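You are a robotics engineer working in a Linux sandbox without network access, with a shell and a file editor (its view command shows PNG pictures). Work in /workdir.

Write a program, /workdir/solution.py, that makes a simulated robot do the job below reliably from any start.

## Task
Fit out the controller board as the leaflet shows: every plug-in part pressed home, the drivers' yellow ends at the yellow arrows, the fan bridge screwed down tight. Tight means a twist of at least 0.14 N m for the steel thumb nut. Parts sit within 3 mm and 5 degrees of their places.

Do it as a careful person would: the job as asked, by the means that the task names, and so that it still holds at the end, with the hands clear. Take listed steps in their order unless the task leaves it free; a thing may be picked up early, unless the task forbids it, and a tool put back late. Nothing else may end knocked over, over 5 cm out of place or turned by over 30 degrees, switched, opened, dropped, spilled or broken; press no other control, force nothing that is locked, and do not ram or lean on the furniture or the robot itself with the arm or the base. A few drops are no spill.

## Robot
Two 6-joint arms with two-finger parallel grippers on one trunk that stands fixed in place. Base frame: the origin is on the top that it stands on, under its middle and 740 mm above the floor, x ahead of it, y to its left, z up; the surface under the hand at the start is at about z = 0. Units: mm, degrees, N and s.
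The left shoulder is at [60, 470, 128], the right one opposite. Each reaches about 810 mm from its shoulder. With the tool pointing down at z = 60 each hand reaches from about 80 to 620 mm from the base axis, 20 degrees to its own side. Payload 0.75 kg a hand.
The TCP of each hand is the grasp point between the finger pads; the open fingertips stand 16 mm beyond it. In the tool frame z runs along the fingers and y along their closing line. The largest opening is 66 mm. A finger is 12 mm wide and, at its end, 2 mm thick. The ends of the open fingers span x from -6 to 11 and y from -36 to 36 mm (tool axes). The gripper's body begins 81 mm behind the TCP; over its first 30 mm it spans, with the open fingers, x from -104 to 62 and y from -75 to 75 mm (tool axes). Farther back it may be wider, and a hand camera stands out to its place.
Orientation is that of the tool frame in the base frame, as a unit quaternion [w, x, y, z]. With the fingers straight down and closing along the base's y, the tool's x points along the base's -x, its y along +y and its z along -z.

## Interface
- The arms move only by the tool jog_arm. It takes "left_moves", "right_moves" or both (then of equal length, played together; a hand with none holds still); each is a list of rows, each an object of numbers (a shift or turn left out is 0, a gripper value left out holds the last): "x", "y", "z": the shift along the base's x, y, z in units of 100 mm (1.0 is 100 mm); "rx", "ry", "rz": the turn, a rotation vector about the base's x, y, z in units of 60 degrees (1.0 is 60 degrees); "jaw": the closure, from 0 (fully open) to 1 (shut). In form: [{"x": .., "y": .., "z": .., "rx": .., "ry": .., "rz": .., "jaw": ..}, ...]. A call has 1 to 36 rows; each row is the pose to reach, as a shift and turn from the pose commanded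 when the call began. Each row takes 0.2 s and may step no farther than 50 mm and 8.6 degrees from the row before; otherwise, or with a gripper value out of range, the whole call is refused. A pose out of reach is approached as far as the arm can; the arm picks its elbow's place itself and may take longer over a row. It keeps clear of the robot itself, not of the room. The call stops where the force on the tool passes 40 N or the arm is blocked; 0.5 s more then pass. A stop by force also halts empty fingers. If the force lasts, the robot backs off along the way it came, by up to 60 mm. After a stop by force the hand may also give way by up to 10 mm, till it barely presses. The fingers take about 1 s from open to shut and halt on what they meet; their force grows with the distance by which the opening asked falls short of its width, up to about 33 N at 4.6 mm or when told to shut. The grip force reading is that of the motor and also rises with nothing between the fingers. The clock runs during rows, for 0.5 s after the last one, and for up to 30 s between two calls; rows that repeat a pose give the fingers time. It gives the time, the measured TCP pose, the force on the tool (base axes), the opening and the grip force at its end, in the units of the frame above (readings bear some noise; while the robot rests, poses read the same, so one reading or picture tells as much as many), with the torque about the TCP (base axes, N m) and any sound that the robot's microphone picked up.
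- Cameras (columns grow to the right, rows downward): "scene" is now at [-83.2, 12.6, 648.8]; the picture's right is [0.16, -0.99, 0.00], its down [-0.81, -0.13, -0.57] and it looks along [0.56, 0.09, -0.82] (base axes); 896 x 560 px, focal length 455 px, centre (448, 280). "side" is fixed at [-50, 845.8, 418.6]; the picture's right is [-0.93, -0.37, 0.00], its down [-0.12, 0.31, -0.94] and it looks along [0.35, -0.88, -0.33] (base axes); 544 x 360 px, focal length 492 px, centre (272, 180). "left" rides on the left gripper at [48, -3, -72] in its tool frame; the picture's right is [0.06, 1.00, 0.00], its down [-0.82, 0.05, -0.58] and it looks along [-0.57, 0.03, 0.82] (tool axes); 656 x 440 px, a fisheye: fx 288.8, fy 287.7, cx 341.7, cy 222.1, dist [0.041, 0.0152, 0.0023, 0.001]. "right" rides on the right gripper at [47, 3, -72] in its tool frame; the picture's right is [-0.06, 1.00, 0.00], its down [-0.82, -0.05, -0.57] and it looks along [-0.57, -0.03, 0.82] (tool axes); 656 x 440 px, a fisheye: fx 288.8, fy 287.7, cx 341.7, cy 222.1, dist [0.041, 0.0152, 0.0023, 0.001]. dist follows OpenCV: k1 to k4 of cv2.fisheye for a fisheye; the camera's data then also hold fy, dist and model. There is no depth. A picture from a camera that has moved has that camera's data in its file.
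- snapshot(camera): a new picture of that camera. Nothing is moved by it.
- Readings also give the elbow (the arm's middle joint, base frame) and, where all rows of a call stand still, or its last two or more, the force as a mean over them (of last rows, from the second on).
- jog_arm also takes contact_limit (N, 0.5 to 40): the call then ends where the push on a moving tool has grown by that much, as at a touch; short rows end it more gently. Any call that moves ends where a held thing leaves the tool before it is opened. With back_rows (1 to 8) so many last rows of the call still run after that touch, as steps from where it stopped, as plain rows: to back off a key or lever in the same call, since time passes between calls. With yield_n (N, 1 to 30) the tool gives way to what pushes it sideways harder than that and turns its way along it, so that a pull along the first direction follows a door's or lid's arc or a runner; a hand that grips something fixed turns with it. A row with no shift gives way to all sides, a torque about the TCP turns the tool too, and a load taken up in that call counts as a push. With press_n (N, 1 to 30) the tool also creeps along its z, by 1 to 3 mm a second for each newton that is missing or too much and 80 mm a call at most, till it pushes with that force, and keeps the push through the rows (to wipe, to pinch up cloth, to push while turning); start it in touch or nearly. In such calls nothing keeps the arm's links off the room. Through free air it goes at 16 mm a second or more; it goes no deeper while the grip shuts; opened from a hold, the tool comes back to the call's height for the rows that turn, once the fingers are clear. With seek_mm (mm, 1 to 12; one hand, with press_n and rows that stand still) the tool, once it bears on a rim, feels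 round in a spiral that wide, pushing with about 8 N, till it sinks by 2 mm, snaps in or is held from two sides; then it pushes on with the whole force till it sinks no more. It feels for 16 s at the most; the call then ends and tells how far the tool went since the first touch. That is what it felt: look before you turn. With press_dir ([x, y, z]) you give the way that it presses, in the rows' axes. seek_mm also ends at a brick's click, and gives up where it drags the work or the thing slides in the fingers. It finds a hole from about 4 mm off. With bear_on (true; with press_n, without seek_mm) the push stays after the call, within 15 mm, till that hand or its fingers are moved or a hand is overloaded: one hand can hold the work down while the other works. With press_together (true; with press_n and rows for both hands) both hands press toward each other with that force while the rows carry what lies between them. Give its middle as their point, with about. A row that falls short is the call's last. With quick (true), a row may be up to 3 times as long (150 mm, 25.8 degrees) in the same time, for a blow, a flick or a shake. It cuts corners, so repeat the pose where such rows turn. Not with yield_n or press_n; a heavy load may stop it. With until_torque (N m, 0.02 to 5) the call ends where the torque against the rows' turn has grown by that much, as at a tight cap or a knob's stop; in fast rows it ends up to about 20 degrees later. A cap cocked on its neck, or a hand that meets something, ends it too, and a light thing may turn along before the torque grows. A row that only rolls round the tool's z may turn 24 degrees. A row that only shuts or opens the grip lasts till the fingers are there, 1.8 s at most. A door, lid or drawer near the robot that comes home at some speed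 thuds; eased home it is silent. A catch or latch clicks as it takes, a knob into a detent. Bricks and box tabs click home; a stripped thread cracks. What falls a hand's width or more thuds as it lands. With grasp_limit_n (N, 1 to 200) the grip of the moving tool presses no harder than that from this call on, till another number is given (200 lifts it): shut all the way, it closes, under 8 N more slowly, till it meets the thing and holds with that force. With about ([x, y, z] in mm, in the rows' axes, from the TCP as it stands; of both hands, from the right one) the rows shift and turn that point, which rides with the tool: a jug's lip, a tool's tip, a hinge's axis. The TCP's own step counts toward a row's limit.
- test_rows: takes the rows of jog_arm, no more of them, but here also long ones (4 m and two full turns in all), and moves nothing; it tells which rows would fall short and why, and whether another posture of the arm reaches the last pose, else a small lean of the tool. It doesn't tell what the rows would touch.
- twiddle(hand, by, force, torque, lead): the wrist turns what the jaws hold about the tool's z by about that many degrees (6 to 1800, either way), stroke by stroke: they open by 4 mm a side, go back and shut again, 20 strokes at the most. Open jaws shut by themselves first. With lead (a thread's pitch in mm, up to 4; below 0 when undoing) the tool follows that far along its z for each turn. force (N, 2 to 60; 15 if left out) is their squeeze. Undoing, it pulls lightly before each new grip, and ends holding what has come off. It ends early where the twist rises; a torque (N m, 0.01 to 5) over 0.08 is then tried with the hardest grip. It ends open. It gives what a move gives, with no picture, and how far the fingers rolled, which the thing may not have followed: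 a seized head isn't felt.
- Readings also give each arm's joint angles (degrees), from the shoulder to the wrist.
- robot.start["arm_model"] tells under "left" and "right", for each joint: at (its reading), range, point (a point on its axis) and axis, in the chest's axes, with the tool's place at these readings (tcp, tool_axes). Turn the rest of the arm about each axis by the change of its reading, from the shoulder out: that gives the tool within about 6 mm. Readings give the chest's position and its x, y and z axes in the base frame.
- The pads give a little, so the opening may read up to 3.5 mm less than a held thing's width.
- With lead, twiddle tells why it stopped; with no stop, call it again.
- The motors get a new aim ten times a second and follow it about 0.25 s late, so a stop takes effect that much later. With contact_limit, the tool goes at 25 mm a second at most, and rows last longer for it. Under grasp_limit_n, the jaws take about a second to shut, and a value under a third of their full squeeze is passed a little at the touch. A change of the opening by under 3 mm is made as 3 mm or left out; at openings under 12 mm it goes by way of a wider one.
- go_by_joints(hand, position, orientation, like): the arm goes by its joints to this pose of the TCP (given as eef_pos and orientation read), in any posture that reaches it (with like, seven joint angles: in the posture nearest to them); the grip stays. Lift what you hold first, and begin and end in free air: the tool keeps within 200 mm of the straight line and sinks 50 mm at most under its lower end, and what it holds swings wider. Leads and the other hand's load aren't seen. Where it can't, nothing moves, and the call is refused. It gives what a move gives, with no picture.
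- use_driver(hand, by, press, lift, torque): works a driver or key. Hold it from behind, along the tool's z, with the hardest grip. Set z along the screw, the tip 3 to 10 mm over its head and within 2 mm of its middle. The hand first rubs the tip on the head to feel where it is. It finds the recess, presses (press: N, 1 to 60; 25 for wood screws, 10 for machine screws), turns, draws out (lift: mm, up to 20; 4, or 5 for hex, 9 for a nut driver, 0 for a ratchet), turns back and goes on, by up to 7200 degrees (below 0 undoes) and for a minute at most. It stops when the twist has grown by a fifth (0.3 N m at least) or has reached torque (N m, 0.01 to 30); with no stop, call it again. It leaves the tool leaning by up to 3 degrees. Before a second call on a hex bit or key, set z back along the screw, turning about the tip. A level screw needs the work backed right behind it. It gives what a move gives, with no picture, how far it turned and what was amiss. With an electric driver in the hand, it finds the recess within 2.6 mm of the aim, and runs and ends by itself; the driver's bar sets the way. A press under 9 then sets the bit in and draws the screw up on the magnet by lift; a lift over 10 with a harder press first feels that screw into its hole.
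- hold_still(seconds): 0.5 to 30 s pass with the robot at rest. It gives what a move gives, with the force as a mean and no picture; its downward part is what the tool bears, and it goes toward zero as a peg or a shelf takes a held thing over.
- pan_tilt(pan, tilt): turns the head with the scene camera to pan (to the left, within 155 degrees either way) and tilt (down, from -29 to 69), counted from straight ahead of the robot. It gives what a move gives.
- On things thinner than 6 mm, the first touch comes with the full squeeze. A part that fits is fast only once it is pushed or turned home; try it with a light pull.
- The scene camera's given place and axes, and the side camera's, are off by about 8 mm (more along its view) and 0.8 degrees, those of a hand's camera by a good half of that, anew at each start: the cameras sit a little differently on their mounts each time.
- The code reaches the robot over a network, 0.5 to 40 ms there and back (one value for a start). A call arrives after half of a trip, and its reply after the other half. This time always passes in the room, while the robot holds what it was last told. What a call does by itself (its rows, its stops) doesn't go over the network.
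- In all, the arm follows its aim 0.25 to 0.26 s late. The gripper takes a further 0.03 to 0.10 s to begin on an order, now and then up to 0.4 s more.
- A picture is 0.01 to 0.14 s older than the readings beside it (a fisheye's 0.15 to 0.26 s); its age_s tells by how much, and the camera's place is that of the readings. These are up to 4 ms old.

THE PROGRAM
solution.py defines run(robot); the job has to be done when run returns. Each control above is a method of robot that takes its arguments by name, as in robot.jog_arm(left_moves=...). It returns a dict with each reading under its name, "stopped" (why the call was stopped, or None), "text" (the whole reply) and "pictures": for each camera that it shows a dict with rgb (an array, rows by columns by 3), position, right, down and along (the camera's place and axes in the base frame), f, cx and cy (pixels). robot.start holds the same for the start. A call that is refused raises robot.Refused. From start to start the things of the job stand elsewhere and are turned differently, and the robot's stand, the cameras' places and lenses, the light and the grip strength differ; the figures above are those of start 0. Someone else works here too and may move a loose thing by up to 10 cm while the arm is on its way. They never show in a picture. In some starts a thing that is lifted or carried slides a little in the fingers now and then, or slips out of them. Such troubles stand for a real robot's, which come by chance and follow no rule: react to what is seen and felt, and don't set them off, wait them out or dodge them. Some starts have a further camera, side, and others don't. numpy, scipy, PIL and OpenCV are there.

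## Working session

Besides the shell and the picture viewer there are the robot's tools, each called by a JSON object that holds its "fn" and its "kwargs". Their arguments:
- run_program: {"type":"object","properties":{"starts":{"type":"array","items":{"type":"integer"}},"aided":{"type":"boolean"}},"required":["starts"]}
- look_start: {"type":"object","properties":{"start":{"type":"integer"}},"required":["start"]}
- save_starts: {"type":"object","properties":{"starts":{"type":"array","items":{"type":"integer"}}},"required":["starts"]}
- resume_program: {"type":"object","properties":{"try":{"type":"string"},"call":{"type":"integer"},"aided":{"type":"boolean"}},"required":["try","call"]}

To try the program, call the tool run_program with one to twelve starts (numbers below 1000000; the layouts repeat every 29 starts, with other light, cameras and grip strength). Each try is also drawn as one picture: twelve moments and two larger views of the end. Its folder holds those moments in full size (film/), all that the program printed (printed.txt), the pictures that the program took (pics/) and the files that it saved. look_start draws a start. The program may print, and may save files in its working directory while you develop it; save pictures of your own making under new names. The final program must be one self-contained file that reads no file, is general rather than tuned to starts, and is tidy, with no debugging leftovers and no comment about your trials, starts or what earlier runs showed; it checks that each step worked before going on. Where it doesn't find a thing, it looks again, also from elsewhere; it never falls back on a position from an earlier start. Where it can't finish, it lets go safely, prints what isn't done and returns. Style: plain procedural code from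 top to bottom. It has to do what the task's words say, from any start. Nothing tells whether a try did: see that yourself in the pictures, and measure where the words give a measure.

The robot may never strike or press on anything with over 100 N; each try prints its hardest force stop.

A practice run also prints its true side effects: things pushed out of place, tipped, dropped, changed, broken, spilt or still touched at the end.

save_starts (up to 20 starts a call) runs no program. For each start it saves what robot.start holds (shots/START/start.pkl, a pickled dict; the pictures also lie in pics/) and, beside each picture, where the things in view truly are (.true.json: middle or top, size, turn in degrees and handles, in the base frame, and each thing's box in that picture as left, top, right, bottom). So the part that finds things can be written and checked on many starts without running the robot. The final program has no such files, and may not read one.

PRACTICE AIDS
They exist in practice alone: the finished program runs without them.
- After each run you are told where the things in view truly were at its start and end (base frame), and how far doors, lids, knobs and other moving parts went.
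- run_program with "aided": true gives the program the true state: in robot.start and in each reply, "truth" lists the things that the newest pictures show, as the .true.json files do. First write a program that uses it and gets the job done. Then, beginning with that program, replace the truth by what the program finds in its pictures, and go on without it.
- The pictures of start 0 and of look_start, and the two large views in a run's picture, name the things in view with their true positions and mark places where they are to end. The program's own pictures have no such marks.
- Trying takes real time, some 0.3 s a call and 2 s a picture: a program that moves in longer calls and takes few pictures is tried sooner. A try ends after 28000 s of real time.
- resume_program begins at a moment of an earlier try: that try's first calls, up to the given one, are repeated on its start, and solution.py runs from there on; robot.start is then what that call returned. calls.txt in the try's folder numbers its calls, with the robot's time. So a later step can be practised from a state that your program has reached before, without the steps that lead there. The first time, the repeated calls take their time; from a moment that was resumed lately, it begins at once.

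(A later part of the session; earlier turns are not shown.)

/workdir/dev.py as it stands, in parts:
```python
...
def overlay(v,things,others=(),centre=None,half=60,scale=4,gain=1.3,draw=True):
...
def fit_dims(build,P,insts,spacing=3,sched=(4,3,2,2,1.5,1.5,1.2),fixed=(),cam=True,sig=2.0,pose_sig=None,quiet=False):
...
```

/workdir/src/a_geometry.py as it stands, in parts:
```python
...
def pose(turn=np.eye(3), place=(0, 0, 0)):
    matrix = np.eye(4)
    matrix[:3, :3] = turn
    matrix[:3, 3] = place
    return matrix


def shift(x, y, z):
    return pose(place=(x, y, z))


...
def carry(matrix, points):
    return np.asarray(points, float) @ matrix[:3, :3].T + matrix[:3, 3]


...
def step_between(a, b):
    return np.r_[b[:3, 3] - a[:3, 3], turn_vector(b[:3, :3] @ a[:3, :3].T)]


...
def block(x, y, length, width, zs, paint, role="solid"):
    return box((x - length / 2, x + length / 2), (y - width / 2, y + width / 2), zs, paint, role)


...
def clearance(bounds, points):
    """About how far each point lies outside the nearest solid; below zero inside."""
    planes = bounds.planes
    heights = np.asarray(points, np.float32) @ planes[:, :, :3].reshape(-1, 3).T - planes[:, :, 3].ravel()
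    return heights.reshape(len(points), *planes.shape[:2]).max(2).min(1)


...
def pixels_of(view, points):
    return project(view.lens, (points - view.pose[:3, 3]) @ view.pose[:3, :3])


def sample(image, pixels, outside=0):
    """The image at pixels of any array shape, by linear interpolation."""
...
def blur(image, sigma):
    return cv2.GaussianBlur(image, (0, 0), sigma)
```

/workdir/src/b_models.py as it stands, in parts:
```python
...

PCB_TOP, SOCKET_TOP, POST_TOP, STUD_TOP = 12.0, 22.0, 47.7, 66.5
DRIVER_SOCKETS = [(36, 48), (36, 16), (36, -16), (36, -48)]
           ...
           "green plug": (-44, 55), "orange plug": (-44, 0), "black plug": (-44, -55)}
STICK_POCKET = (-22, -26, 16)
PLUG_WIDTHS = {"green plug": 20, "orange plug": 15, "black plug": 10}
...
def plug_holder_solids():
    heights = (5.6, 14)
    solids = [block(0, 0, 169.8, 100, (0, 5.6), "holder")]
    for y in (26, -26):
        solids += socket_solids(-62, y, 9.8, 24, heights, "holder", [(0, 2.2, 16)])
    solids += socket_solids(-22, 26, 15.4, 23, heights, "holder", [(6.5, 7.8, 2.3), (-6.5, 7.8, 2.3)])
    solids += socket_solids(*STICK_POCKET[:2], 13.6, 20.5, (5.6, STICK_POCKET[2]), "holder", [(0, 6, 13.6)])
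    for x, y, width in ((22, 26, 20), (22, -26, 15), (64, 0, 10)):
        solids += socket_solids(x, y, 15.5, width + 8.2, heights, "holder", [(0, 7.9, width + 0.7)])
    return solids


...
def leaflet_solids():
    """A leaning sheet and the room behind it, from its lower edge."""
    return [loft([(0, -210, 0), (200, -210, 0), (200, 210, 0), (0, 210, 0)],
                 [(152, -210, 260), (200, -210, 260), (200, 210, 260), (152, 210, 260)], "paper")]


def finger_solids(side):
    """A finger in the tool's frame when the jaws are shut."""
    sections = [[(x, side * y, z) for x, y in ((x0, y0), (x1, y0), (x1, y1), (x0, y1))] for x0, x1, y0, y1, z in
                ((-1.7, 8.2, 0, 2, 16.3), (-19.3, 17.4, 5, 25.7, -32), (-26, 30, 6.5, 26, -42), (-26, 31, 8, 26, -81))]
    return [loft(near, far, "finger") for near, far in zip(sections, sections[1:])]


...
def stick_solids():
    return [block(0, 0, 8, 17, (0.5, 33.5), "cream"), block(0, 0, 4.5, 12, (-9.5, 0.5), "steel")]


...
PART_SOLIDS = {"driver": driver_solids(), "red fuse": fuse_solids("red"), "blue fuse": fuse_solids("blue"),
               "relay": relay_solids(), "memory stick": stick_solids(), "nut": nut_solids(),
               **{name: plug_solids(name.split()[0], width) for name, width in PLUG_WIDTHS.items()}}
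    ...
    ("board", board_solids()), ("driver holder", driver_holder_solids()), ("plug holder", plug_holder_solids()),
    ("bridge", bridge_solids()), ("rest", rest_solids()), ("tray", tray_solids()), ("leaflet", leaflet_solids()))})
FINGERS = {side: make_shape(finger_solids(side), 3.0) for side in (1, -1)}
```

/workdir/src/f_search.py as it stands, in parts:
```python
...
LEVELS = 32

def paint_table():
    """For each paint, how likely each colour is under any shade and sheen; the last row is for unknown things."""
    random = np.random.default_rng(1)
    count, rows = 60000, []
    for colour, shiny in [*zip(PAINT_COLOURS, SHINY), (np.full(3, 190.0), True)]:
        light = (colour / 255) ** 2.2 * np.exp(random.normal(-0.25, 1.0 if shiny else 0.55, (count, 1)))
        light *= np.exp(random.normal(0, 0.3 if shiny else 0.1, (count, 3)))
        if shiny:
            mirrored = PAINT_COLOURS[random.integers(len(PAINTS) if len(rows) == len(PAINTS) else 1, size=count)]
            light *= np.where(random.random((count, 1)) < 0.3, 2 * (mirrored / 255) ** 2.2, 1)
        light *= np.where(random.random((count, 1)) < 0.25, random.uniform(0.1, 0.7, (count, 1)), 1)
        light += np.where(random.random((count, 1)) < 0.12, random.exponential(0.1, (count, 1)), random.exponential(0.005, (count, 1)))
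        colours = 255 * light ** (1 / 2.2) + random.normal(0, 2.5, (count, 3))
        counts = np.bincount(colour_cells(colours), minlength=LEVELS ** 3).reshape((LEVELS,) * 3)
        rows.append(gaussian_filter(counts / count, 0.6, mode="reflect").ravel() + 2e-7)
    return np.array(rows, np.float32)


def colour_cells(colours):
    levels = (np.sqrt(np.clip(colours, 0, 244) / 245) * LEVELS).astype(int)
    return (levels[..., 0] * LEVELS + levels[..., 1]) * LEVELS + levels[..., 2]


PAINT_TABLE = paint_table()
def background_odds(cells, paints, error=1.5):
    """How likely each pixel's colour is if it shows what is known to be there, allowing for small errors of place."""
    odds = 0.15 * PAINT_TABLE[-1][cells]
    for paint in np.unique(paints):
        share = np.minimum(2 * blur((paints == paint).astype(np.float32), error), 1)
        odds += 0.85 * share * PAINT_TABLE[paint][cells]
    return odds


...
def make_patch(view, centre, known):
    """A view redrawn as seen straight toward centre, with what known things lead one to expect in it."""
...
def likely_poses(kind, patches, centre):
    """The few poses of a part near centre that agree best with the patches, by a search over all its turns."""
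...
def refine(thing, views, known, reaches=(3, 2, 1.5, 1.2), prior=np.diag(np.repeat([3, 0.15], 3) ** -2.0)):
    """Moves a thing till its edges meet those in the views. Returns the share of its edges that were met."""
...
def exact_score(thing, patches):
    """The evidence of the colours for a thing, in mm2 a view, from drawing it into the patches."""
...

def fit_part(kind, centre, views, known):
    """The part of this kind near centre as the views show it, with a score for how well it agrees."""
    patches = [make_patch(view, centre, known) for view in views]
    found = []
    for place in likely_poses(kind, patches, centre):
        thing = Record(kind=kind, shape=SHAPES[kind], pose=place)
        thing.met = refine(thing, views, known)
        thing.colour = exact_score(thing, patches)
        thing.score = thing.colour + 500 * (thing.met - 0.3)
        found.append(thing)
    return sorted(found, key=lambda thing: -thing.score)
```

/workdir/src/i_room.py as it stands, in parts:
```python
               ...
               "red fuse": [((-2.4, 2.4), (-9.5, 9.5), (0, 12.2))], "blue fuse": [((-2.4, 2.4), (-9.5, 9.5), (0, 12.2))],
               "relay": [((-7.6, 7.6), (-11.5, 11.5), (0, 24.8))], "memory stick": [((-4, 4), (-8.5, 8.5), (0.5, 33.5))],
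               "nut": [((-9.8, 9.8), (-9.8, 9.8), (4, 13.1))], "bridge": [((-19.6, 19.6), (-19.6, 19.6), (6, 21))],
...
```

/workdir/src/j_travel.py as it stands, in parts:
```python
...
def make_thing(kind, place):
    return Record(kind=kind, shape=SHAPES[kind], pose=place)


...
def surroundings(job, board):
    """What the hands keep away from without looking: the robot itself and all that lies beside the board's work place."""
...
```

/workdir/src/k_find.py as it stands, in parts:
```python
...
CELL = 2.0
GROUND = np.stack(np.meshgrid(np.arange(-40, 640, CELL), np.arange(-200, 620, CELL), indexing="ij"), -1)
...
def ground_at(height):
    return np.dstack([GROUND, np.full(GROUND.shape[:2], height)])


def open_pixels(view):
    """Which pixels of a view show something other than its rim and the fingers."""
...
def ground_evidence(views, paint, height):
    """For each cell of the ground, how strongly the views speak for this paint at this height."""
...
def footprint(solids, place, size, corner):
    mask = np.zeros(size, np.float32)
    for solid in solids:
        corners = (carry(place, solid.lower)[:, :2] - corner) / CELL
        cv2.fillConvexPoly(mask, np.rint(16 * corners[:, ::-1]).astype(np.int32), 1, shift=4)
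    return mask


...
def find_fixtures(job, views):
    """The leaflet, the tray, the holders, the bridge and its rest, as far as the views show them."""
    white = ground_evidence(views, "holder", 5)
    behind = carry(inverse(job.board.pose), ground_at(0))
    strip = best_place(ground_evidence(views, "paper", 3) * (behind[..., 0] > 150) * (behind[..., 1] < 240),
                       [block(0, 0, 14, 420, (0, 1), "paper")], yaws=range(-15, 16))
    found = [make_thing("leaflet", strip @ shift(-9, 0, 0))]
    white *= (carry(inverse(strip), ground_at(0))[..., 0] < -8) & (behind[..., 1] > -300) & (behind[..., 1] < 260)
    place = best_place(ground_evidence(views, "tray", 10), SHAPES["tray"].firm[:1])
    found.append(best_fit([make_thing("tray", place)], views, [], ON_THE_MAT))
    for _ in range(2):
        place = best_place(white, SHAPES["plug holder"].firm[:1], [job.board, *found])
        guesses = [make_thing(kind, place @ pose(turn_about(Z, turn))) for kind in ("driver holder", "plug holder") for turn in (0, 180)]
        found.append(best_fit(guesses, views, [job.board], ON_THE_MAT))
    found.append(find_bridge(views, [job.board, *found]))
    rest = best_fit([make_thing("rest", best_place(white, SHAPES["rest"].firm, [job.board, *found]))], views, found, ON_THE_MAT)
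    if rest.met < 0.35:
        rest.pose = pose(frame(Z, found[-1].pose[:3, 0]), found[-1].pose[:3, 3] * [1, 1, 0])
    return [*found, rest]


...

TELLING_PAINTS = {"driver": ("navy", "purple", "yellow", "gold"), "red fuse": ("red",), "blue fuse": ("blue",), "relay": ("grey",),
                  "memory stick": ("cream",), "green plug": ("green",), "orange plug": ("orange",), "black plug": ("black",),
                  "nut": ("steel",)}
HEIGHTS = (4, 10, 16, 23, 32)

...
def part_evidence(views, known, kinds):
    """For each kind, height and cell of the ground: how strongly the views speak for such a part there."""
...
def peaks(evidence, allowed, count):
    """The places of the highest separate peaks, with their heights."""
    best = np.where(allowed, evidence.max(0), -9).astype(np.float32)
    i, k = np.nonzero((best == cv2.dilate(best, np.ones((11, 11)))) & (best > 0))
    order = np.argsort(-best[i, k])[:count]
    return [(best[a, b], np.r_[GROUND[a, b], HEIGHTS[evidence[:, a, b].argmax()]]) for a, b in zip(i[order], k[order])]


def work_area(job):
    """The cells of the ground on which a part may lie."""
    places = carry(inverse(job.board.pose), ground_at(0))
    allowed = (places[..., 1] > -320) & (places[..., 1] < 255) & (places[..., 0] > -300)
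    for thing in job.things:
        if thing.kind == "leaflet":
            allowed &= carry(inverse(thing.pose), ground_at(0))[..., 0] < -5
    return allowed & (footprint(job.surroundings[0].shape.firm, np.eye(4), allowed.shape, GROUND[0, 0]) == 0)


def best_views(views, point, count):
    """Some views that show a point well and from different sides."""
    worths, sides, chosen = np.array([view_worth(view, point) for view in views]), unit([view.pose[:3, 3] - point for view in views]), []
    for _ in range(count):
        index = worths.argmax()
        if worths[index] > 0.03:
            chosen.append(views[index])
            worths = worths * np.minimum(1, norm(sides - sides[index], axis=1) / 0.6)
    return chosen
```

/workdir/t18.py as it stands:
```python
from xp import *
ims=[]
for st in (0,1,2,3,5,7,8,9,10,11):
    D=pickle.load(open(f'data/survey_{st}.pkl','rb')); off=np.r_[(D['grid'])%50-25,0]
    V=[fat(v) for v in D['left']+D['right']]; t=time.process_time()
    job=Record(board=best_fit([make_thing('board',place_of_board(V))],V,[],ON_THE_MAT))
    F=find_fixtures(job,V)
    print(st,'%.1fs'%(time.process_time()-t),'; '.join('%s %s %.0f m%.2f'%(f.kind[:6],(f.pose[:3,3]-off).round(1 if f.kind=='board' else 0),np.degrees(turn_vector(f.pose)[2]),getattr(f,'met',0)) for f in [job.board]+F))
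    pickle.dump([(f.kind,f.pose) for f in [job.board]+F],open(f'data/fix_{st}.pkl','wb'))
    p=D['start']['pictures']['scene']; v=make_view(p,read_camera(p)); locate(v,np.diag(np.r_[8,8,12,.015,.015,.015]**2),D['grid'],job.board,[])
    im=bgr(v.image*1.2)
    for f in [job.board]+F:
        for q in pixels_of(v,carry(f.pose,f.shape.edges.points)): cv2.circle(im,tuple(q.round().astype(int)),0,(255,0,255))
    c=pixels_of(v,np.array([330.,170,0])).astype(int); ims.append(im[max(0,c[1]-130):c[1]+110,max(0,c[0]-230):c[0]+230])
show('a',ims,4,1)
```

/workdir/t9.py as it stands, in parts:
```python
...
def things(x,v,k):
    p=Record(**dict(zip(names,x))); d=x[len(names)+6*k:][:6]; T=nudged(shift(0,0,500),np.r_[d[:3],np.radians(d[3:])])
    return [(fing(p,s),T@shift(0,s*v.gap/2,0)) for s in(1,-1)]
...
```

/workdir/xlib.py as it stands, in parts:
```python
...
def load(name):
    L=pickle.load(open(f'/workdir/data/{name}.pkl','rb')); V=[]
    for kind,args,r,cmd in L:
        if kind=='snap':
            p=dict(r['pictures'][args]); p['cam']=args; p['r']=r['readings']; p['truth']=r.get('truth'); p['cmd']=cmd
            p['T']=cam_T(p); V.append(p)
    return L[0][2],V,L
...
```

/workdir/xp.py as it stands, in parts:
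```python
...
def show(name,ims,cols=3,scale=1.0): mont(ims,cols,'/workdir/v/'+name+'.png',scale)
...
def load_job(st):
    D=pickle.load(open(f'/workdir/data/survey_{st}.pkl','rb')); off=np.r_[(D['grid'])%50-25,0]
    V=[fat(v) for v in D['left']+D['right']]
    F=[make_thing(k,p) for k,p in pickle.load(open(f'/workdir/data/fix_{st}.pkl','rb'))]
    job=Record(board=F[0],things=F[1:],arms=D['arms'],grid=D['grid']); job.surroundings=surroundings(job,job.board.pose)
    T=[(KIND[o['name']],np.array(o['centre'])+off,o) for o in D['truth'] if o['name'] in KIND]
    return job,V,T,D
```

View /workdir/v/a.png

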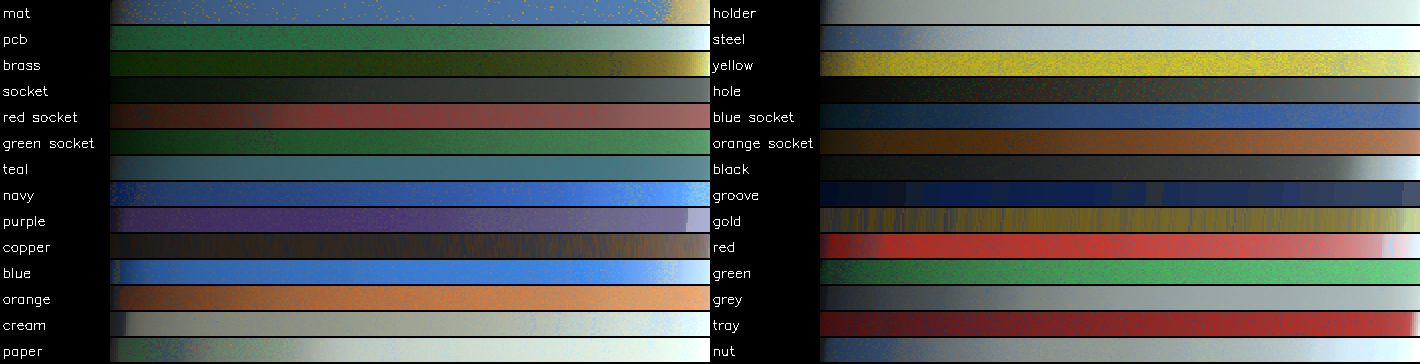

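View /workdir/v/b.png

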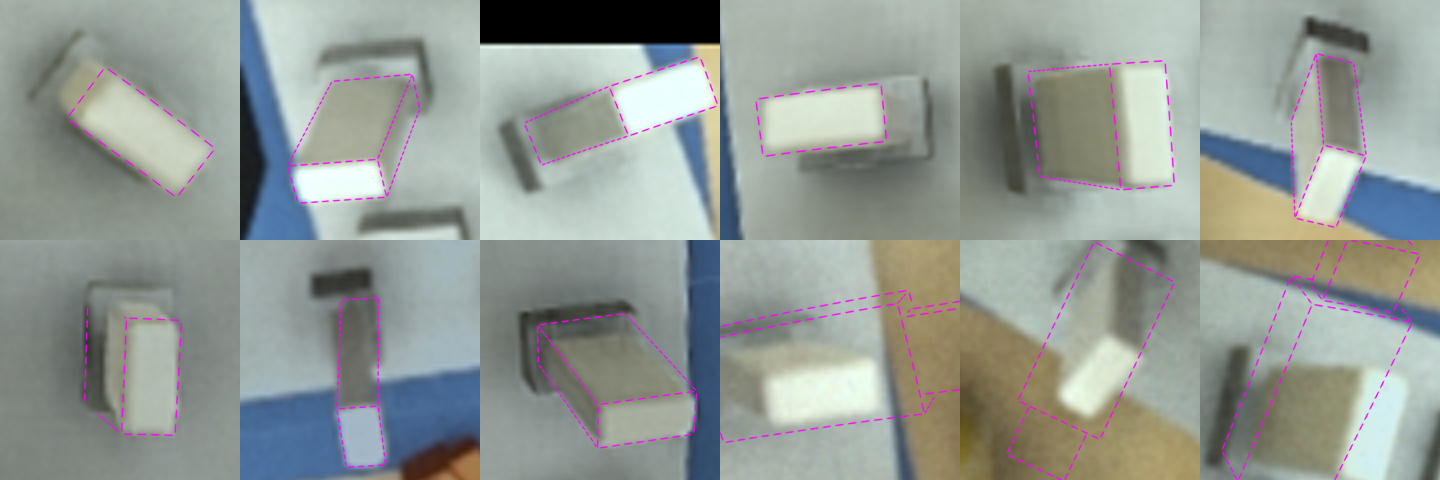

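```bash
cd /workdir && cat > t22.py <<'EOF'
from xp import *
from scipy.optimize import minimize
A,Oa=pickle.load(open('data/paintsa.pkl','rb')); B,Ob=pickle.load(open('data/paintsb.pkl','rb'))
G=np.array([77/72,1,159/156]); rng=np.random.default_rng(1); n=30000
N1,N3,U,E,N4=rng.normal(size=(n,1)),rng.normal(size=(n,3)),rng.random((n,4)),rng.exponential(size=(n,1)),rng.normal(size=(n,3))
MAT=np.array([77,110,159.])
def table(col,shade,tint,gloss,mirror):
    light=(np.abs(col)/255)**2.2*np.exp(shade*N1+tint*N3)
    light=light*np.where(U[:,:1]<mirror,1.5*(MAT/255)**2.2,1)*np.where(U[:,1:2]<0.15,0.1+0.6*U[:,2:3],1)
    light=light+E*gloss*np.where(U[:,3:]<0.15,10,1)
    c=np.bincount(colour_cells(255*light**(1/2.2)+2.5*N4),minlength=LEVELS**3).reshape((LEVELS,)*3)
    return gaussian_filter(c/n,0.6,mode='reflect').ravel()+2e-7
W=[]
for st in (0,2,7,9,11):
    job,V,T,D=load_job(st); P=np.c_[rng.uniform(330,520,300),rng.uniform(-135,-105,300),np.zeros(300)]+np.r_[(D['grid'])%50-25,0]
    P=P[P[:,0]<470]
    for v in V: px=pixels_of(v,P); ok=(sample(open_pixels(v),px)>0.99)&(norm(P-v.pose[:3,3],axis=1)<330); W.append(sample(v.smooth,px[ok]))
A['wood']=np.concatenate(W); B['wood']=A['wood'][:1]
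for k in list(A)[int(sys.argv[1])::2]:
    c=np.r_[A[k],B[k]]*G
    if len(c)<200: continue
    if k=='mat': c=c[c[:,2]>1.2*c[:,0]]
    c=c[::max(1,len(c)//8000)]; cells=colour_cells(c); mir=0.25*(k in('steel','nut','gold','copper','brass'))
    f=lambda x:-np.log(0.95*table(np.exp(x[:3]),*np.exp(x[3:]),mir)[cells]+0.05*PAINT_TABLE[-1][cells]).mean()
    x=np.log(np.r_[np.median(c,0),0.5,0.08,0.008])
    r=minimize(f,x,method='Nelder-Mead',options=dict(maxfev=260,initial_simplex=np.r_[[x],x+np.diag([.1,.1,.1,.4,.4,.8])]))
    x=np.exp(r.x); print('"%s": (%d, %d, %d, %.2f, %.2f, %.3f),'%(k,*x),'# %.1f'%-r.fun)
EOF
(timeout 500 python t22.py 0 > /tmp/a.txt 2>&1 &) ; timeout 500 python t22.py 1; sleep 8; cat /tmp/a.txt
cat > t23.py <<'EOF'
from xp import *
I=[]; H=[]
for st in (0,1,2,3,5,7,8,9,10):
    job,V,T,D=load_job(st); h=[t for t in job.things if t.kind=='plug holder'][0]; P=h.pose@shift(*STICK_POCKET); c=P[:3,3]+[0,0,15]
    I.append(Record(pose=P,views=best_views(V,c,6),others=[],sig=[1,1,.01,.02,.02,.03],h=h))
b=lambda p:[block(0,0,p.t,p.w,(p.z0,p.z1),'cream')]
P=fit_dims(b,dict(t=8,w=17,z0=2,z1=33.5),I,cam=False)
print(np.array([step_between(np.eye(4),inverse(i.h.pose)@i.pose)*[1,1,1,57,57,57] for i in I]))
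ims=[overlay(v,[i],[],carry(i.pose,[0,0,8]),30,4,1.0) for i in I[:3] for v in i.views[:4]]
show('b',ims,6)
EOF
timeout 200 python t23.py
```

```text
"holder": (188, 189, 189, 0.32, 0.00, 0.013), # -4.3
"steel": (160, 168, 180, 0.39, 0.00, 0.242), # -4.6
"yellow": (192, 169, 7, 0.24, 0.01, 0.051), # -6.3
"hole": (61, 61, 60, 1.82, 0.02, 0.000), # -7.1
"blue socket": (48, 81, 135, 0.59, 0.05, 0.005), # -6.3
"orange socket": (107, 56, 8, 0.80, 0.05, 0.015), # -6.9
"navy": (55, 93, 175, 0.76, 0.03, 0.004), # -5.5
"purple": (69, 43, 105, 0.15, 0.05, 0.039), # -5.2
"copper": (60, 43, 33, 1.00, 0.07, 0.008), # -5.9
"blue": (54, 116, 203, 0.24, 0.02, 0.018), # -5.1
"orange": (193, 107, 54, 0.36, 0.02, 0.036), # -6.1
"cream": (171, 166, 154, 0.50, 0.03, 0.040), # -4.9
"paper": (209, 213, 204, 0.87, 0.04, 0.009), # -5.2
"wood": (219, 188, 137, 0.18, 0.00, 0.001), # -4.1
"mat": (78, 111, 159, 0.20, 0.01, 0.000), # -3.9
"pcb": (26, 96, 55, 0.18, 0.10, 0.051), # -5.7
"brass": (52, 72, 7, 0.65, 0.49, 0.002), # -7.6
"socket": (52, 54, 51, 1.37, 0.02, 0.000), # -6.0
"red socket": (127, 48, 41, 0.21, 0.07, 0.025), # -6.3
"green socket": (47, 93, 55, 0.84, 0.09, 0.002), # -6.1
"teal": (68, 107, 118, 0.22, 0.02, 0.002), # -4.2
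"black": (50, 51, 51, 1.71, 0.03, 0.002), # -5.6
"gold": (115, 93, 31, 0.32, 0.01, 0.018), # -6.2
"red": (192, 42, 33, 0.08, 0.14, 0.039), # -6.0
"green": (79, 161, 98, 0.38, 0.04, 0.005), # -5.8
"grey": (157, 158, 161, 0.34, 0.01, 0.001), # -5.1
"tray": (151, 37, 36, 0.54, 0.13, 0.004), # -6.3
"nut": (122, 123, 124, 0.25, 0.00, 0.192), # -5.1
n 2238 rms 0.35 within.7: 0.58
t=7.48, w=15.92, z0=0.83(0.2), z1=32.97
[[-21.99 -26.53  16.    -0.77  -0.14  -0.07]
 [-21.89 -26.29  16.    -0.5   -0.3    0.19]
 [-22.   -26.19  16.    -0.67  -0.02  -0.6 ]
 [-21.95 -26.33  16.    -0.27  -0.28   0.07]
 [-21.87 -26.33  16.    -0.24  -0.36  -0.19]
 [-21.88 -26.21  16.    -0.04  -0.29   0.16]
 [-21.86 -26.18  16.    -0.15  -0.49   0.24]
 [-21.95 -26.4   16.    -0.3   -0.16  -0.68]
 [-21.85 -26.29  16.    -0.48  -0.47  -0.06]]
```

View /workdir/v/b.png

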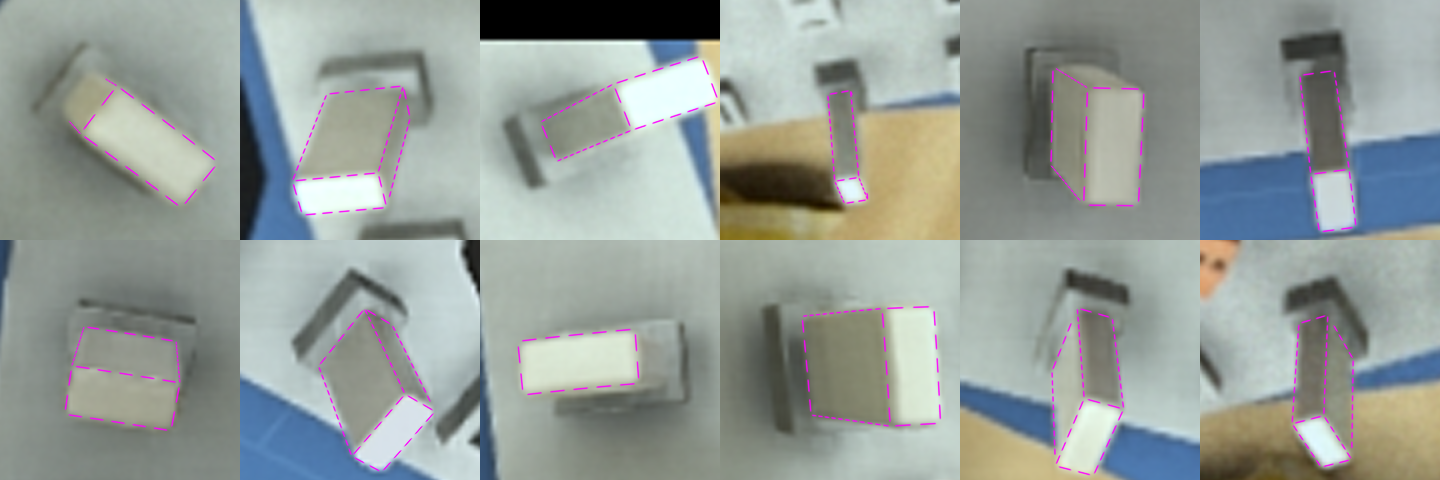

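```bash
cd /workdir && python - <<'EOF'
s=open('src/b_models.py').read()
a=s.index('PAINTS = {'); b=s.index('PCB_TOP, SOCKET_TOP')
s=s[:a]+'''# Each paint's red, green and blue, how much its shade varies and how much it gleams.
PAINTS = {
    "mat": (77, 110, 159, 0.28, 0.001), "holder": (188, 189, 189, 0.38, 0.013), "pcb": (30, 98, 56, 0.3, 0.05),
    "steel": (135, 138, 141, 0.45, 0.2), "brass": (80, 85, 20, 0.8, 0.004), "yellow": (185, 160, 25, 0.5, 0.04),
    "socket": (52, 54, 51, 1.2, 0.002), "hole": (36, 36, 35, 1.5, 0.002), "red socket": (127, 48, 41, 0.4, 0.025),
    "blue socket": (48, 81, 135, 0.6, 0.006), "green socket": (47, 98, 57, 0.8, 0.004), "teal": (68, 107, 118, 0.3, 0.003),
    "orange socket": (125, 66, 20, 0.8, 0.015), "finger": (30, 30, 29, 0.9, 0.002), "black": (46, 47, 47, 1.2, 0.003),
    "navy": (48, 82, 155, 0.85, 0.004), "groove": (20, 34, 68, 0.9, 0.002), "purple": (69, 43, 105, 0.45, 0.03),
    "gold": (125, 100, 35, 0.7, 0.018), "copper": (85, 56, 38, 1.0, 0.008), "red": (185, 42, 33, 0.45, 0.03),
    "blue": (54, 114, 200, 0.42, 0.018), "green": (76, 155, 94, 0.55, 0.006), "orange": (188, 104, 52, 0.55, 0.03),
    "grey": (152, 153, 156, 0.45, 0.003), "cream": (171, 166, 154, 0.55, 0.04), "tray": (151, 37, 36, 0.55, 0.005),
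    "paper": (209, 212, 204, 0.6, 0.009), "wood": (215, 185, 135, 0.35, 0.002)}
PAINT_NAMES = list(PAINTS)
PAINT_COLOURS = np.array(list(PAINTS.values()))[:, :3]
SHINY = np.array([name in ("steel", "brass", "gold", "copper") for name in PAINTS])

'''+s[b:]
s=s.replace('STICK_POCKET = (-22, -26, 16)','STICK_POCKET = (-22, -26.2, 16.8)').replace('(5.6, STICK_POCKET[2]), "holder"','(5.6, 16), "holder"')
s=s.replace('[block(0, 0, 8, 17, (0.5, 33.5), "cream"), block(0, 0, 4.5, 12, (-9.5, 0.5), "steel")]','[block(0, 0, 7.5, 16, (0, 32.2), "cream"), block(0, 0, 4.5, 12, (-10.4, 0), "steel")]')
open('src/b_models.py','w').write(s)
s=open('src/i_room.py').read()
s=s.replace('(-8.5, 8.5), (0.5, 33.5))','(-8.3, 8.3), (0, 32.2))'); open('src/i_room.py','w').write(s)
s=open('src/f_search.py').read()
a=s.index('def paint_table'); b=s.index('def colour_cells')
s=s[:a]+'''def paint_table():
    """For each paint, how likely each colour is under any shade and sheen; the last row is for unknown things."""
    random = np.random.default_rng(1)
    count, rows = 60000, []
    for (*colour, shade, gleam), shiny in zip(PAINTS.values(), SHINY):
        chances = random.random((3, count, 1))
        light = (np.array(colour) / 255) ** 2.2 * np.exp(random.normal(0, shade, (count, 1)))
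        light *= np.exp(random.normal(0, 0.04 + 0.08 * np.ptp(colour) / max(colour) + 0.05 * shiny, (count, 3)))
        light *= np.where(chances[0] < 0.25 * shiny, 1.5 * (PAINT_COLOURS[0] / 255) ** 2.2, 1)
        light *= np.where(chances[1] < 0.15, random.uniform(0.1, 0.7, (count, 1)), 1)
        light += random.exponential(gleam, (count, 1)) * np.where(chances[2] < 0.15, 10, 1)
        counts = np.bincount(colour_cells(255 * light ** (1 / 2.2) + random.normal(0, 2.5, (count, 3))), minlength=LEVELS ** 3)
        rows.append(gaussian_filter(counts.reshape((LEVELS,) * 3) / count, 0.6, mode="reflect").ravel() + 2e-7)
    unknown = gaussian_filter(np.mean(rows, 0).reshape((LEVELS,) * 3), 1.0, mode="reflect").ravel()
    return np.array([*rows, unknown], np.float32)


'''+s[b:]
s=s.replace("odds = 0.15 * PAINT_TABLE[-1][cells]","odds = 0.1 * PAINT_TABLE[-1][cells]").replace("odds += 0.85 * share","odds += 0.9 * share")
open('src/f_search.py','w').write(s)
s=open('src/b_models.py').read()
s=s.replace('''def finger_solids(side):''','''def bench_solids():
    """The bare top beside the mat, from the mat's edge."""
    return [box((-400, 400), (-300, 0), (-1, 0.05), "wood", "mark"), box((-400, 400), (-300, 0), (-2, -1), "wood", "hull")]


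def finger_solids(side):''')
s=s.replace('''("leaflet", leaflet_solids()))})''','''("leaflet", leaflet_solids()),
    ("bench", bench_solids()))})''')
open('src/b_models.py','w').write(s)
s=open('src/k_find.py').read()
s=s.replace('''    white *= (carry(inverse(strip), ground_at(0))[..., 0] < -8) & (behind[..., 1] > -300) & (behind[..., 1] < 260)
''','''    before = carry(inverse(strip), ground_at(0))[..., 0] < -8
    white *= before & (behind[..., 1] > -320) & (behind[..., 1] < 260)
    wood = ground_evidence(views, "wood", 0) * before * (behind[..., 0] > -200)
    edge = np.cumsum(np.clip(wood, -1, 1).sum(0)).argmax()
    found.append(make_thing("bench", shift(job.board.pose[0, 3], GROUND[0, edge, 1] + CELL / 2, 0)))
''')
a=s.index('def work_area'); b=s.index('def best_views')
s=s[:a]+'''def work_area(job):
    """The cells of the ground on which a part may lie."""
    places = carry(inverse(job.board.pose), ground_at(0))
    allowed = (places[..., 1] < 252) & (places[..., 0] > -270) & ((places[..., 0] < 185) | (places[..., 1] < 232))
    for thing in job.things:
        places = carry(inverse(thing.pose), ground_at(0))
        if thing.kind == "leaflet":
            allowed &= places[..., 0] < -5
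        if thing.kind == "bench":
            allowed &= places[..., 1] > -30
    robot = footprint(job.surroundings[0].shape.firm, np.eye(4), allowed.shape, GROUND[0, 0])
    return allowed & (cv2.dilate(robot, np.ones((11, 11))) == 0)


'''+s[b:]
s+='''

def centre_of(thing):
    return carry(thing.pose, thing.shape.middle)


def overlaps(thing, others):
    """Whether a thing takes up room that another one has."""
    points = carry(thing.pose, 0.6 * thing.shape.edges.points[::3] + 0.4 * thing.shape.middle)
    return any(np.mean(clearance(other.shape.bulk, carry(inverse(other.pose), points)) < -0.5) > 0.2 for other in others)


def find_parts(job, views, wanted):
    """The parts that the views show beyond the known things, of each kind up to as many as wanted names."""
    known, allowed, found = [job.board, *job.things], work_area(job), []
    for kinds in ([kind for kind in TELLING_PAINTS if kind not in DULL_KINDS], DULL_KINDS):
        kinds = [kind for kind in kinds if kind in wanted]
        evidence, guesses = part_evidence(views, known + found, kinds), []
        for kind in kinds:
            spots = peaks(evidence[kind], allowed, wanted.count(kind) + 3)
            for height, spot in spots:
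                if height > 0.25 * spots[0][0] and len(best_views(views, spot, 4)) > 1:
                    guesses.append(fit_part(kind, spot, best_views(views, spot, 4), known + found))
        for thing in sorted(guesses, key=lambda thing: -thing.score):
            if thing.score > LEAST_SCORE and [t.kind for t in found].count(thing.kind) < wanted.count(thing.kind) \\
                    and not overlaps(thing, [t for t in known + found if t.kind in PART_SOLIDS]):
                found.append(thing)
        job.guesses = getattr(job, "guesses", []) + guesses
    return found
'''
s=s.replace('HEIGHTS = (4, 10, 16, 23, 32)','DULL_KINDS = ("blue fuse", "black plug", "nut", "memory stick")\nHEIGHTS, LEAST_SCORE = (4, 10, 16, 23, 32), 100')
open('src/k_find.py','w').write(s)
s=open('src/f_search.py').read()
s=s.replace("    return sorted(found, key=lambda thing: -thing.score)","    return max(found, key=lambda thing: thing.score)")
open('src/f_search.py','w').write(s)
EOF
timeout 400 python t18.py | grep -o "bench[^;]*;\|^[0-9]* \|m0.[0-9]*" | tr '\n' ' ' | cut -c1-1500
cat > t19.py <<'EOF'
from xp import *
W=['driver']*4+['nut']*2+[k for k in TELLING_PAINTS if k not in('driver','nut')]
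for st in map(int,sys.argv[1:]):
    job,V,T,D=load_job(st); t=time.process_time()
    F=find_parts(job,V,W); s='\n%d %.0fs'%(st,time.process_time()-t)
    for k in TELLING_PAINTS:
        s+=' |'+k[:5]
        for g in sorted([g for g in job.guesses if g.kind==k],key=lambda g:-g.score)[:W.count(k)+1]:
            dd,kk=min((norm(centre_of(g)-c),kk) for kk,c,o in T)
            s+=' %.0f/%.2f%s%s'%(g.score,g.met,'' if dd>10 else '*' if kk==k and dd<2.5 else '~' if kk==k else '('+kk[:3]+')','' if any(g is f for f in F) else 'x')
    print(s,'MISSING',[kk for kk,c,o in T if not any(f.kind==kk and norm(centre_of(f)-c)<5 for f in F)],end='')
EOF
(timeout 550 python t19.py 0 1 2 3 5 > /tmp/a.txt 2>&1 &) ; timeout 550 python t19.py 7 8 9 10 11; sleep 10; cat /tmp/a.txt
```

```text
0  m0.74 m0.00 bench [285. -96.   0.] 0 m0.00; m0.53 m0.74 m0.80 m0.56 m0.06 1  m0.80 m0.00 bench [285. -95.   0.] 0 m0.00; m0.57 m0.81 m0.78 m0.68 m0.09 2  m0.75 m0.00 bench [285. -97.   0.] 0 m0.00; m0.51 m0.76 m0.65 m0.58 m0.20 3  m0.69 m0.00 bench [285. -97.   0.] 0 m0.00; m0.51 m0.70 m0.71 m0.53 m0.08 5  m0.73 m0.00 bench [285. -96.   0.] 0 m0.00; m0.48 m0.70 m0.75 m0.57 m0.09 7  m0.71 m0.00 bench [285. -97.   0.] 0 m0.00; m0.50 m0.76 m0.76 m0.55 m0.10 8  m0.73 m0.00 bench [285. -96.   0.] 0 m0.00; m0.52 m0.70 m0.75 m0.56 m0.55 9  m0.72 m0.00 bench [285. -97.   0.] 0 m0.00; m0.54 m0.77 m0.79 m0.56 m0.08 10  m0.77 m0.00 bench [285. -96.   0.] 0 m0.00; m0.56 m0.76 m0.82 m0.60 m0.55 11  m0.72 m0.00 bench [285. -96.   0.] 0 m0.00; m0.52 m0.70 m0.71 m0.53 m0.08 

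7 29s |drive 630/0.53* 608/0.46* 465/0.35* 424/0.57* 407/0.14(rel)x |red f 886/0.86* |blue  772/0.74* 55/0.48x |relay 1697/0.80* 1271/0.12x |memor 1497/0.09 1359/0.12x |green 1209/0.67* |orang 645/0.68* 438/0.22x |black 698/0.15 636/0.13x |nut 813/0.28 551/0.20 546/0.16x MISSING ['memory stick', 'black plug', 'nut', 'nut']
8 26s |drive 817/0.55* 770/0.67* 751/0.59* 675/0.59* -255/0.12x |red f 876/0.86* 269/0.26x |blue  778/0.84* 115/0.25(nut)x |relay 1611/0.20 1136/0.70*x |memor 1332/0.19 673/0.29(rel)x |green 1251/0.68* |orang 917/0.68* 447/0.18x |black 752/0.77* 667/0.19x |nut 766/0.81* 728/0.23(rel) 656/0.17x MISSING ['relay', 'memory stick', 'nut']
9 22s |drive 856/0.53* 683/0.58* 617/0.45* 572/0.59* 532/0.09x |red f 585/0.63* 143/0.31x |blue  592/0.65* |relay 1693/0.21 1687/0.18x |memor 1468/0.23 660/0.18(rel)x |green 1032/0.57* |orang 1041/0.76* 336/0.19x |black 684/0.09x 662/0.13 |nut 841/0.81* 758/0.16 751/0.19(rel)x MISSING ['relay', 'memory stick', 'black plug', 'nut']
10 27s |drive 922/0.68* 897/0.73* 789/0.59* 646/0.60* -227/0.19(blu)x |red f 836/0.93* |blue  787/0.81* -150/0.00x |relay 1580/0.23 20/0.31x |memor 369/0.55* 342/0.13x |green 1128/0.78* |orang 1011/0.87* 205/0.36x |black 695/0.10 649/0.16x |nut 676/0.79* 531/0.38~ 418/0.21(rel)x MISSING ['relay', 'black plug', 'nut']
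11 27s |drive 783/0.64* 759/0.51* 735/0.55* 698/0.57* 16/0.20(nut)x |red f 956/0.78* 210/0.29x |blue  687/0.73* |relay 1300/0.75* 276/0.23x |memor 516/0.40* 277/0.26x |green 1200/0.72* |orang 663/0.60* 9/0.34x |black 694/0.16 581/0.15x |nut 906/0.80* 466/0.40~ 121/0.60x MISSING ['black plug', 'nut']
0 29s |drive 861/0.59* 769/0.61* 694/0.51* 587/0.39*x 408/0.48* |red f 831/0.81* 170/0.36x |blue  729/0.78* 41/0.52x |relay 1396/0.81* 791/0.15x |memor 820/0.25 555/0.49*x |green 1002/0.75* |orang 911/0.85* -16/0.28x |black 752/0.69* 714/0.17x |nut 898/0.81* 701/0.56 339/0.26x MISSING ['memory stick', 'nut']
1 25s |drive 985/0.65* 730/0.61* 715/0.60* 713/0.63* 393/0.16x |red f 857/0.88* 238/0.24x |blue  815/0.88* |relay 1506/0.25 1480/0.81*x |memor 1400/0.25 756/0.28(rel)x |green 1132/0.74* |orang 1091/0.76* 259/0.16x |black 712/0.74* 665/0.16x |nut 747/0.21 660/0.41 621/0.81*x MISSING ['relay', 'memory stick', 'nut', 'nut']
2 25s |drive 775/0.55* 743/0.59* 728/0.57* 713/0.57* 393/0.19(rel)x |red f 825/0.84* 368/0.27x |blue  742/0.82* |relay 1650/0.20 1645/0.81*x |memor 769/0.28(rel) 588/0.53*x |green 1066/0.78* |orang 1072/0.78* 407/0.23x |black 628/0.70* 602/0.29(rel)x |nut 824/0.85* 785/0.85* 783/0.22(rel)x MISSING ['relay', 'memory stick']
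3 25s |drive 680/0.44* 649/0.44* 625/0.53* 511/0.08x 505/0.44* |red f 907/0.81* |blue  565/0.66* 375/0.28(nut)x |relay 1745/0.23 1668/0.21x |memor 1599/0.18 697/0.19(rel)x |green 933/0.69* |orang 999/0.61* |black 708/0.78* 691/0.19x |nut 815/0.28 759/0.78* 745/0.20(rel)x MISSING ['relay', 'memory stick', 'nut']
5 24s |drive 916/0.61* 708/0.52* 693/0.57* 691/0.56* 109/0.14(rel)x |red f 695/0.82* |blue  848/0.84* |relay 1668/0.17 1081/0.67*x |memor 1368/0.14 976/0.08x |green 1137/0.78* |orang 1043/0.66* 79/0.27x |black 698/0.72* 642/0.12x |nut 808/0.82* 596/0.27 581/0.10x MISSING ['relay', 'memory stick', 'nut']
```

```bash
cd /workdir && cat > t24.py <<'EOF'
from xp import *
ims=[]
for st in (10,3):
    job,V,T,D=load_job(st); t=time.process_time()
    E=part_evidence(V,[job.board]+job.things,list(TELLING_PAINTS)); al=work_area(job)
    for k in ('driver','blue fuse','relay','memory stick','black plug','nut'):
        im=cv2.applyColorMap(np.clip(E[k].max(0)*al*100,0,255).astype(np.uint8),cv2.COLORMAP_INFERNO)
        for kk,c,o in T:
            if kk==k: cv2.circle(im,tuple(((c[:2]-GROUND[0,0])/2)[::-1].astype(int)),10,(0,255,0))
        ims.append(im[::-1,::-1][30:,80:])
show('a',ims,6,0.95)
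EOF
timeout 500 python t24.py
```

```text
(no output)
```

View /workdir/v/a.png

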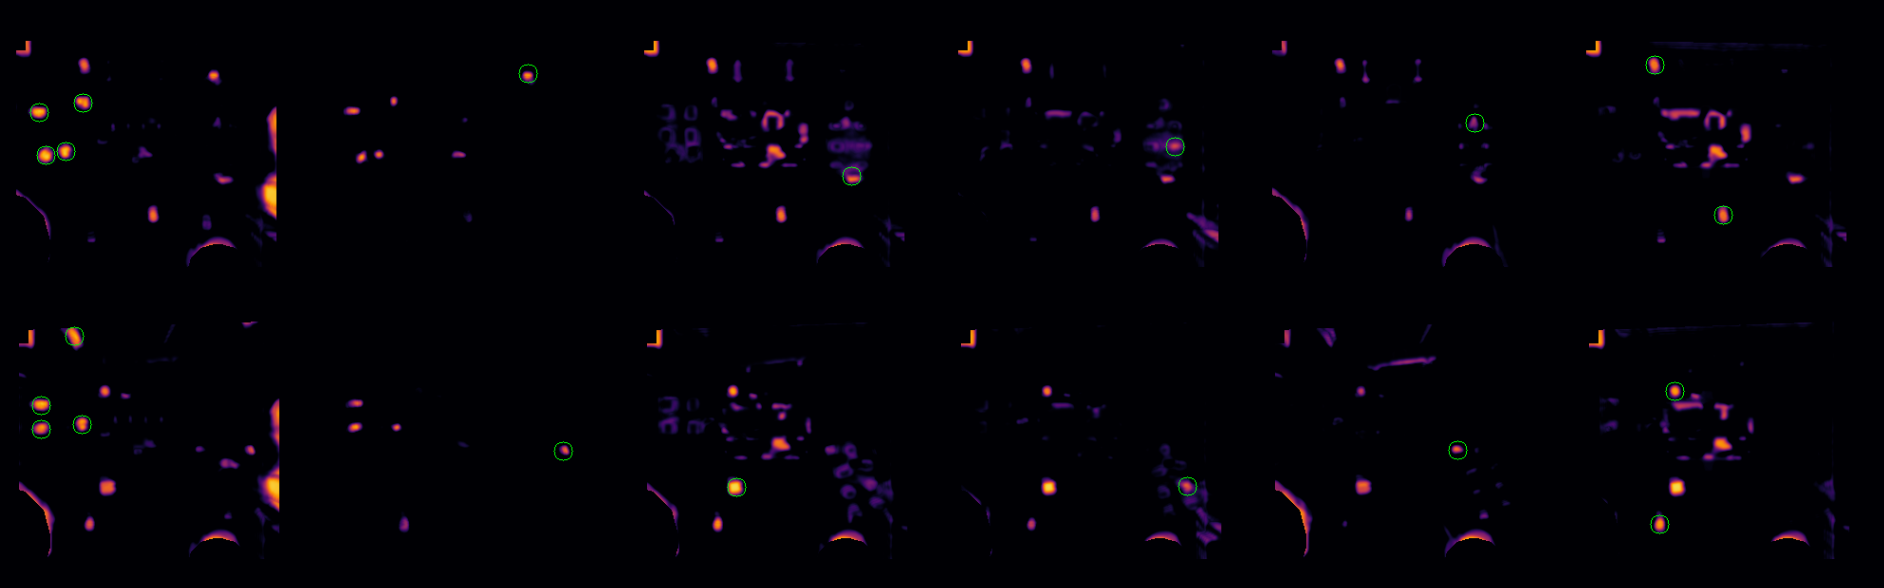

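```bash
cd /workdir && python - <<'EOF'
s=open('src/k_find.py').read()
s=s.replace('''    """The places of the highest separate peaks, with their heights."""
    best = np.where(allowed, evidence.max(0), -9).astype(np.float32)
''','''    """The places of the highest peaks that stand alone, with their heights."""
    best = np.maximum(evidence.max(0), 0).astype(np.float32)
    best = (best - cv2.morphologyEx(best, cv2.MORPH_OPEN, np.ones((17, 17))) - blur(best, 8)) * allowed
''')
s=s.replace('''    """The cells of the ground on which a part may lie."""
    places = carry(inverse(job.board.pose), ground_at(0))
    allowed = (places[..., 1] < 252) & (places[..., 0] > -270) & ((places[..., 0] < 185) | (places[..., 1] < 232))
''','''    """How readily a part is taken to lie on each cell of the ground; less so on the board, whose print misleads."""
    places = carry(inverse(job.board.pose), ground_at(0))
    allowed = (places[..., 1] < 252) & (places[..., 0] > -270) & ((places[..., 0] < 175) | (places[..., 1] < 222))
''')
s=s.replace('''    return allowed & (cv2.dilate(robot, np.ones((11, 11))) == 0)
''','''    board = footprint(job.board.shape.firm[1:2], job.board.pose, allowed.shape, GROUND[0, 0])
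    return allowed * (1 - cv2.dilate(robot, np.ones((11, 11)))) * (1 - 0.6 * board)
''')
s=s.replace('''        for thing in sorted(guesses, key=lambda thing: -thing.score):
            if thing.score > LEAST_SCORE and''','''        for holder in [thing for thing in job.things if thing.kind == "plug holder" and "memory stick" in kinds]:
            stick = make_thing("memory stick", holder.pose @ shift(*STICK_POCKET))
            guesses.append(fit_part(stick.kind, centre_of(stick), best_views(views, centre_of(stick), 4), known + found, [stick.pose]))
        for thing in sorted(guesses, key=lambda thing: -thing.trust):
            if thing.trust > LEAST_TRUST and''').replace("HEIGHTS, LEAST_SCORE = (4, 10, 16, 23, 32), 100","HEIGHTS, LEAST_TRUST = (4, 10, 16, 23, 32), 0.08")
open('src/k_find.py','w').write(s)
s=open('src/f_search.py').read()
a=s.index('def fit_part')
s=s[:a]+'''def judged(kind, places, views, known, patches, **options):
    """The best of some guesses at a part's pose, each refined. Its trust is above zero as far as it is really there."""
    found = []
    for place in places:
        thing = Record(kind=kind, shape=SHAPES[kind], pose=place)
        thing.met = refine(thing, views, known, **options)
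        colour = exact_score(thing, patches)
        thing.score = colour + 900 * thing.met
        thing.trust = (thing.met - 0.25) * np.clip(colour / (2.5 * thing.shape.radius ** 2), 0.25, 1) * (1.5 if kind == "driver" else 1)
        found.append(thing)
    return max(found, key=lambda thing: thing.score)


def fit_part(kind, centre, views, known, guesses=None):
    """The part of this kind near centre as the views show it. Without guesses, all its turns are searched."""
    patches = [make_patch(view, centre, known) for view in views]
    return judged(kind, guesses or likely_poses(kind, patches, centre), views, known, patches)
'''
open('src/f_search.py','w').write(s)
EOF
sed -i 's/key=lambda g:-g.score/key=lambda g:-g.trust/; s/ %.0f\/%.2f%s%s.%(g.score,g.met,/ %.0f%s%s'"'"'%(100*g.trust,/' t19.py
(timeout 550 python t19.py 0 1 2 3 5 > /tmp/a.txt 2>&1 &) ; timeout 550 python t19.py 7 8 9 10 11; sleep 10; cat /tmp/a.txt
```

```text
7 29s |drive 20* 19* 18* 9* -1(bla)x |red f 61* |blue  49* 1(dri)x |relay 55* -1(nut)x |memor 5*x 1x |green 42* |orang 35* |black 26* 2(rel)x |nut 61* 8~x 4~x MISSING ['memory stick', 'nut']
8 27s |drive 52* 44* 43* 38* 26*x |red f 61* |blue  59* 0(nut)x |relay 39* -1x |memor 5*x 5*x |green 43* |orang 43* 5(dri)x |black 52* 9x |nut 56* 54* 12x MISSING ['memory stick']
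9 25s |drive 43* 38* 30* 23* -1(blu)x |red f 32* |blue  34* |relay 54* 0(bla)x |memor 7*x 4*x |green 49* |orang 51* 3x |black 33* 2x |nut 21* 19* 5(bla)x MISSING ['memory stick']
10 27s |drive 69* 46* 41* 37* -2(blu)x |red f 68* |blue  56* -6x |relay 28* -0(bla)x |memor 8*x 7*x |green 53* |orang 62* 3x |black 29* 2x |nut 54* 13~ 12x MISSING ['memory stick', 'nut']
11 24s |drive 50* 36* 35* 17* -2(nut)x |red f 53* |blue  46* |relay 45* -1(nut)x |memor 6*x 5*x |green 47* |orang 32* 1x |black 37* 10(rel)x |nut 56* 31* 7x MISSING ['memory stick']
0 29s |drive 47* 43* 33* 17* 16*x |red f 56* |blue  53* 7x |relay 54* -1(bla)x |memor 9* 8*x |green 50* |orang 60* |black 44* 2x |nut 56* 29* 6x MISSING []
1 25s |drive 59* 44* 42* 40* 2x |red f 63* |blue  63* |relay 54* 0x |memor 8*x 8*x |green 47* |orang 50* 1x |black 49* 3x |nut 55* 36* 14x MISSING ['memory stick']
2 27s |drive 44* 43* 41* 39* -1(nut)x |red f 59* |blue  55* |relay 57* -2x |memor 10* 9*x |green 53* |orang 52* |black 40* 6x |nut 60* 60* 9x MISSING []
3 26s |drive 30* 24* 23* 23*x 17* |red f 56* |blue  32* 4(nut)x |relay 49* -1x |memor 10* 9*x |green 44* |orang 36* |black 51* 4x |nut 23~ 14 13~x MISSING ['nut', 'nut']
5 22s |drive 54* 38* 34* 7x -5(blu)x |red f 50* |blue  59* |relay 32* -1(nut)x |memor 3*x 2*x |green 53* |orang 44* 1x |black 47* 3x |nut 56* 21~ 5x MISSING ['driver', 'memory stick']
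```

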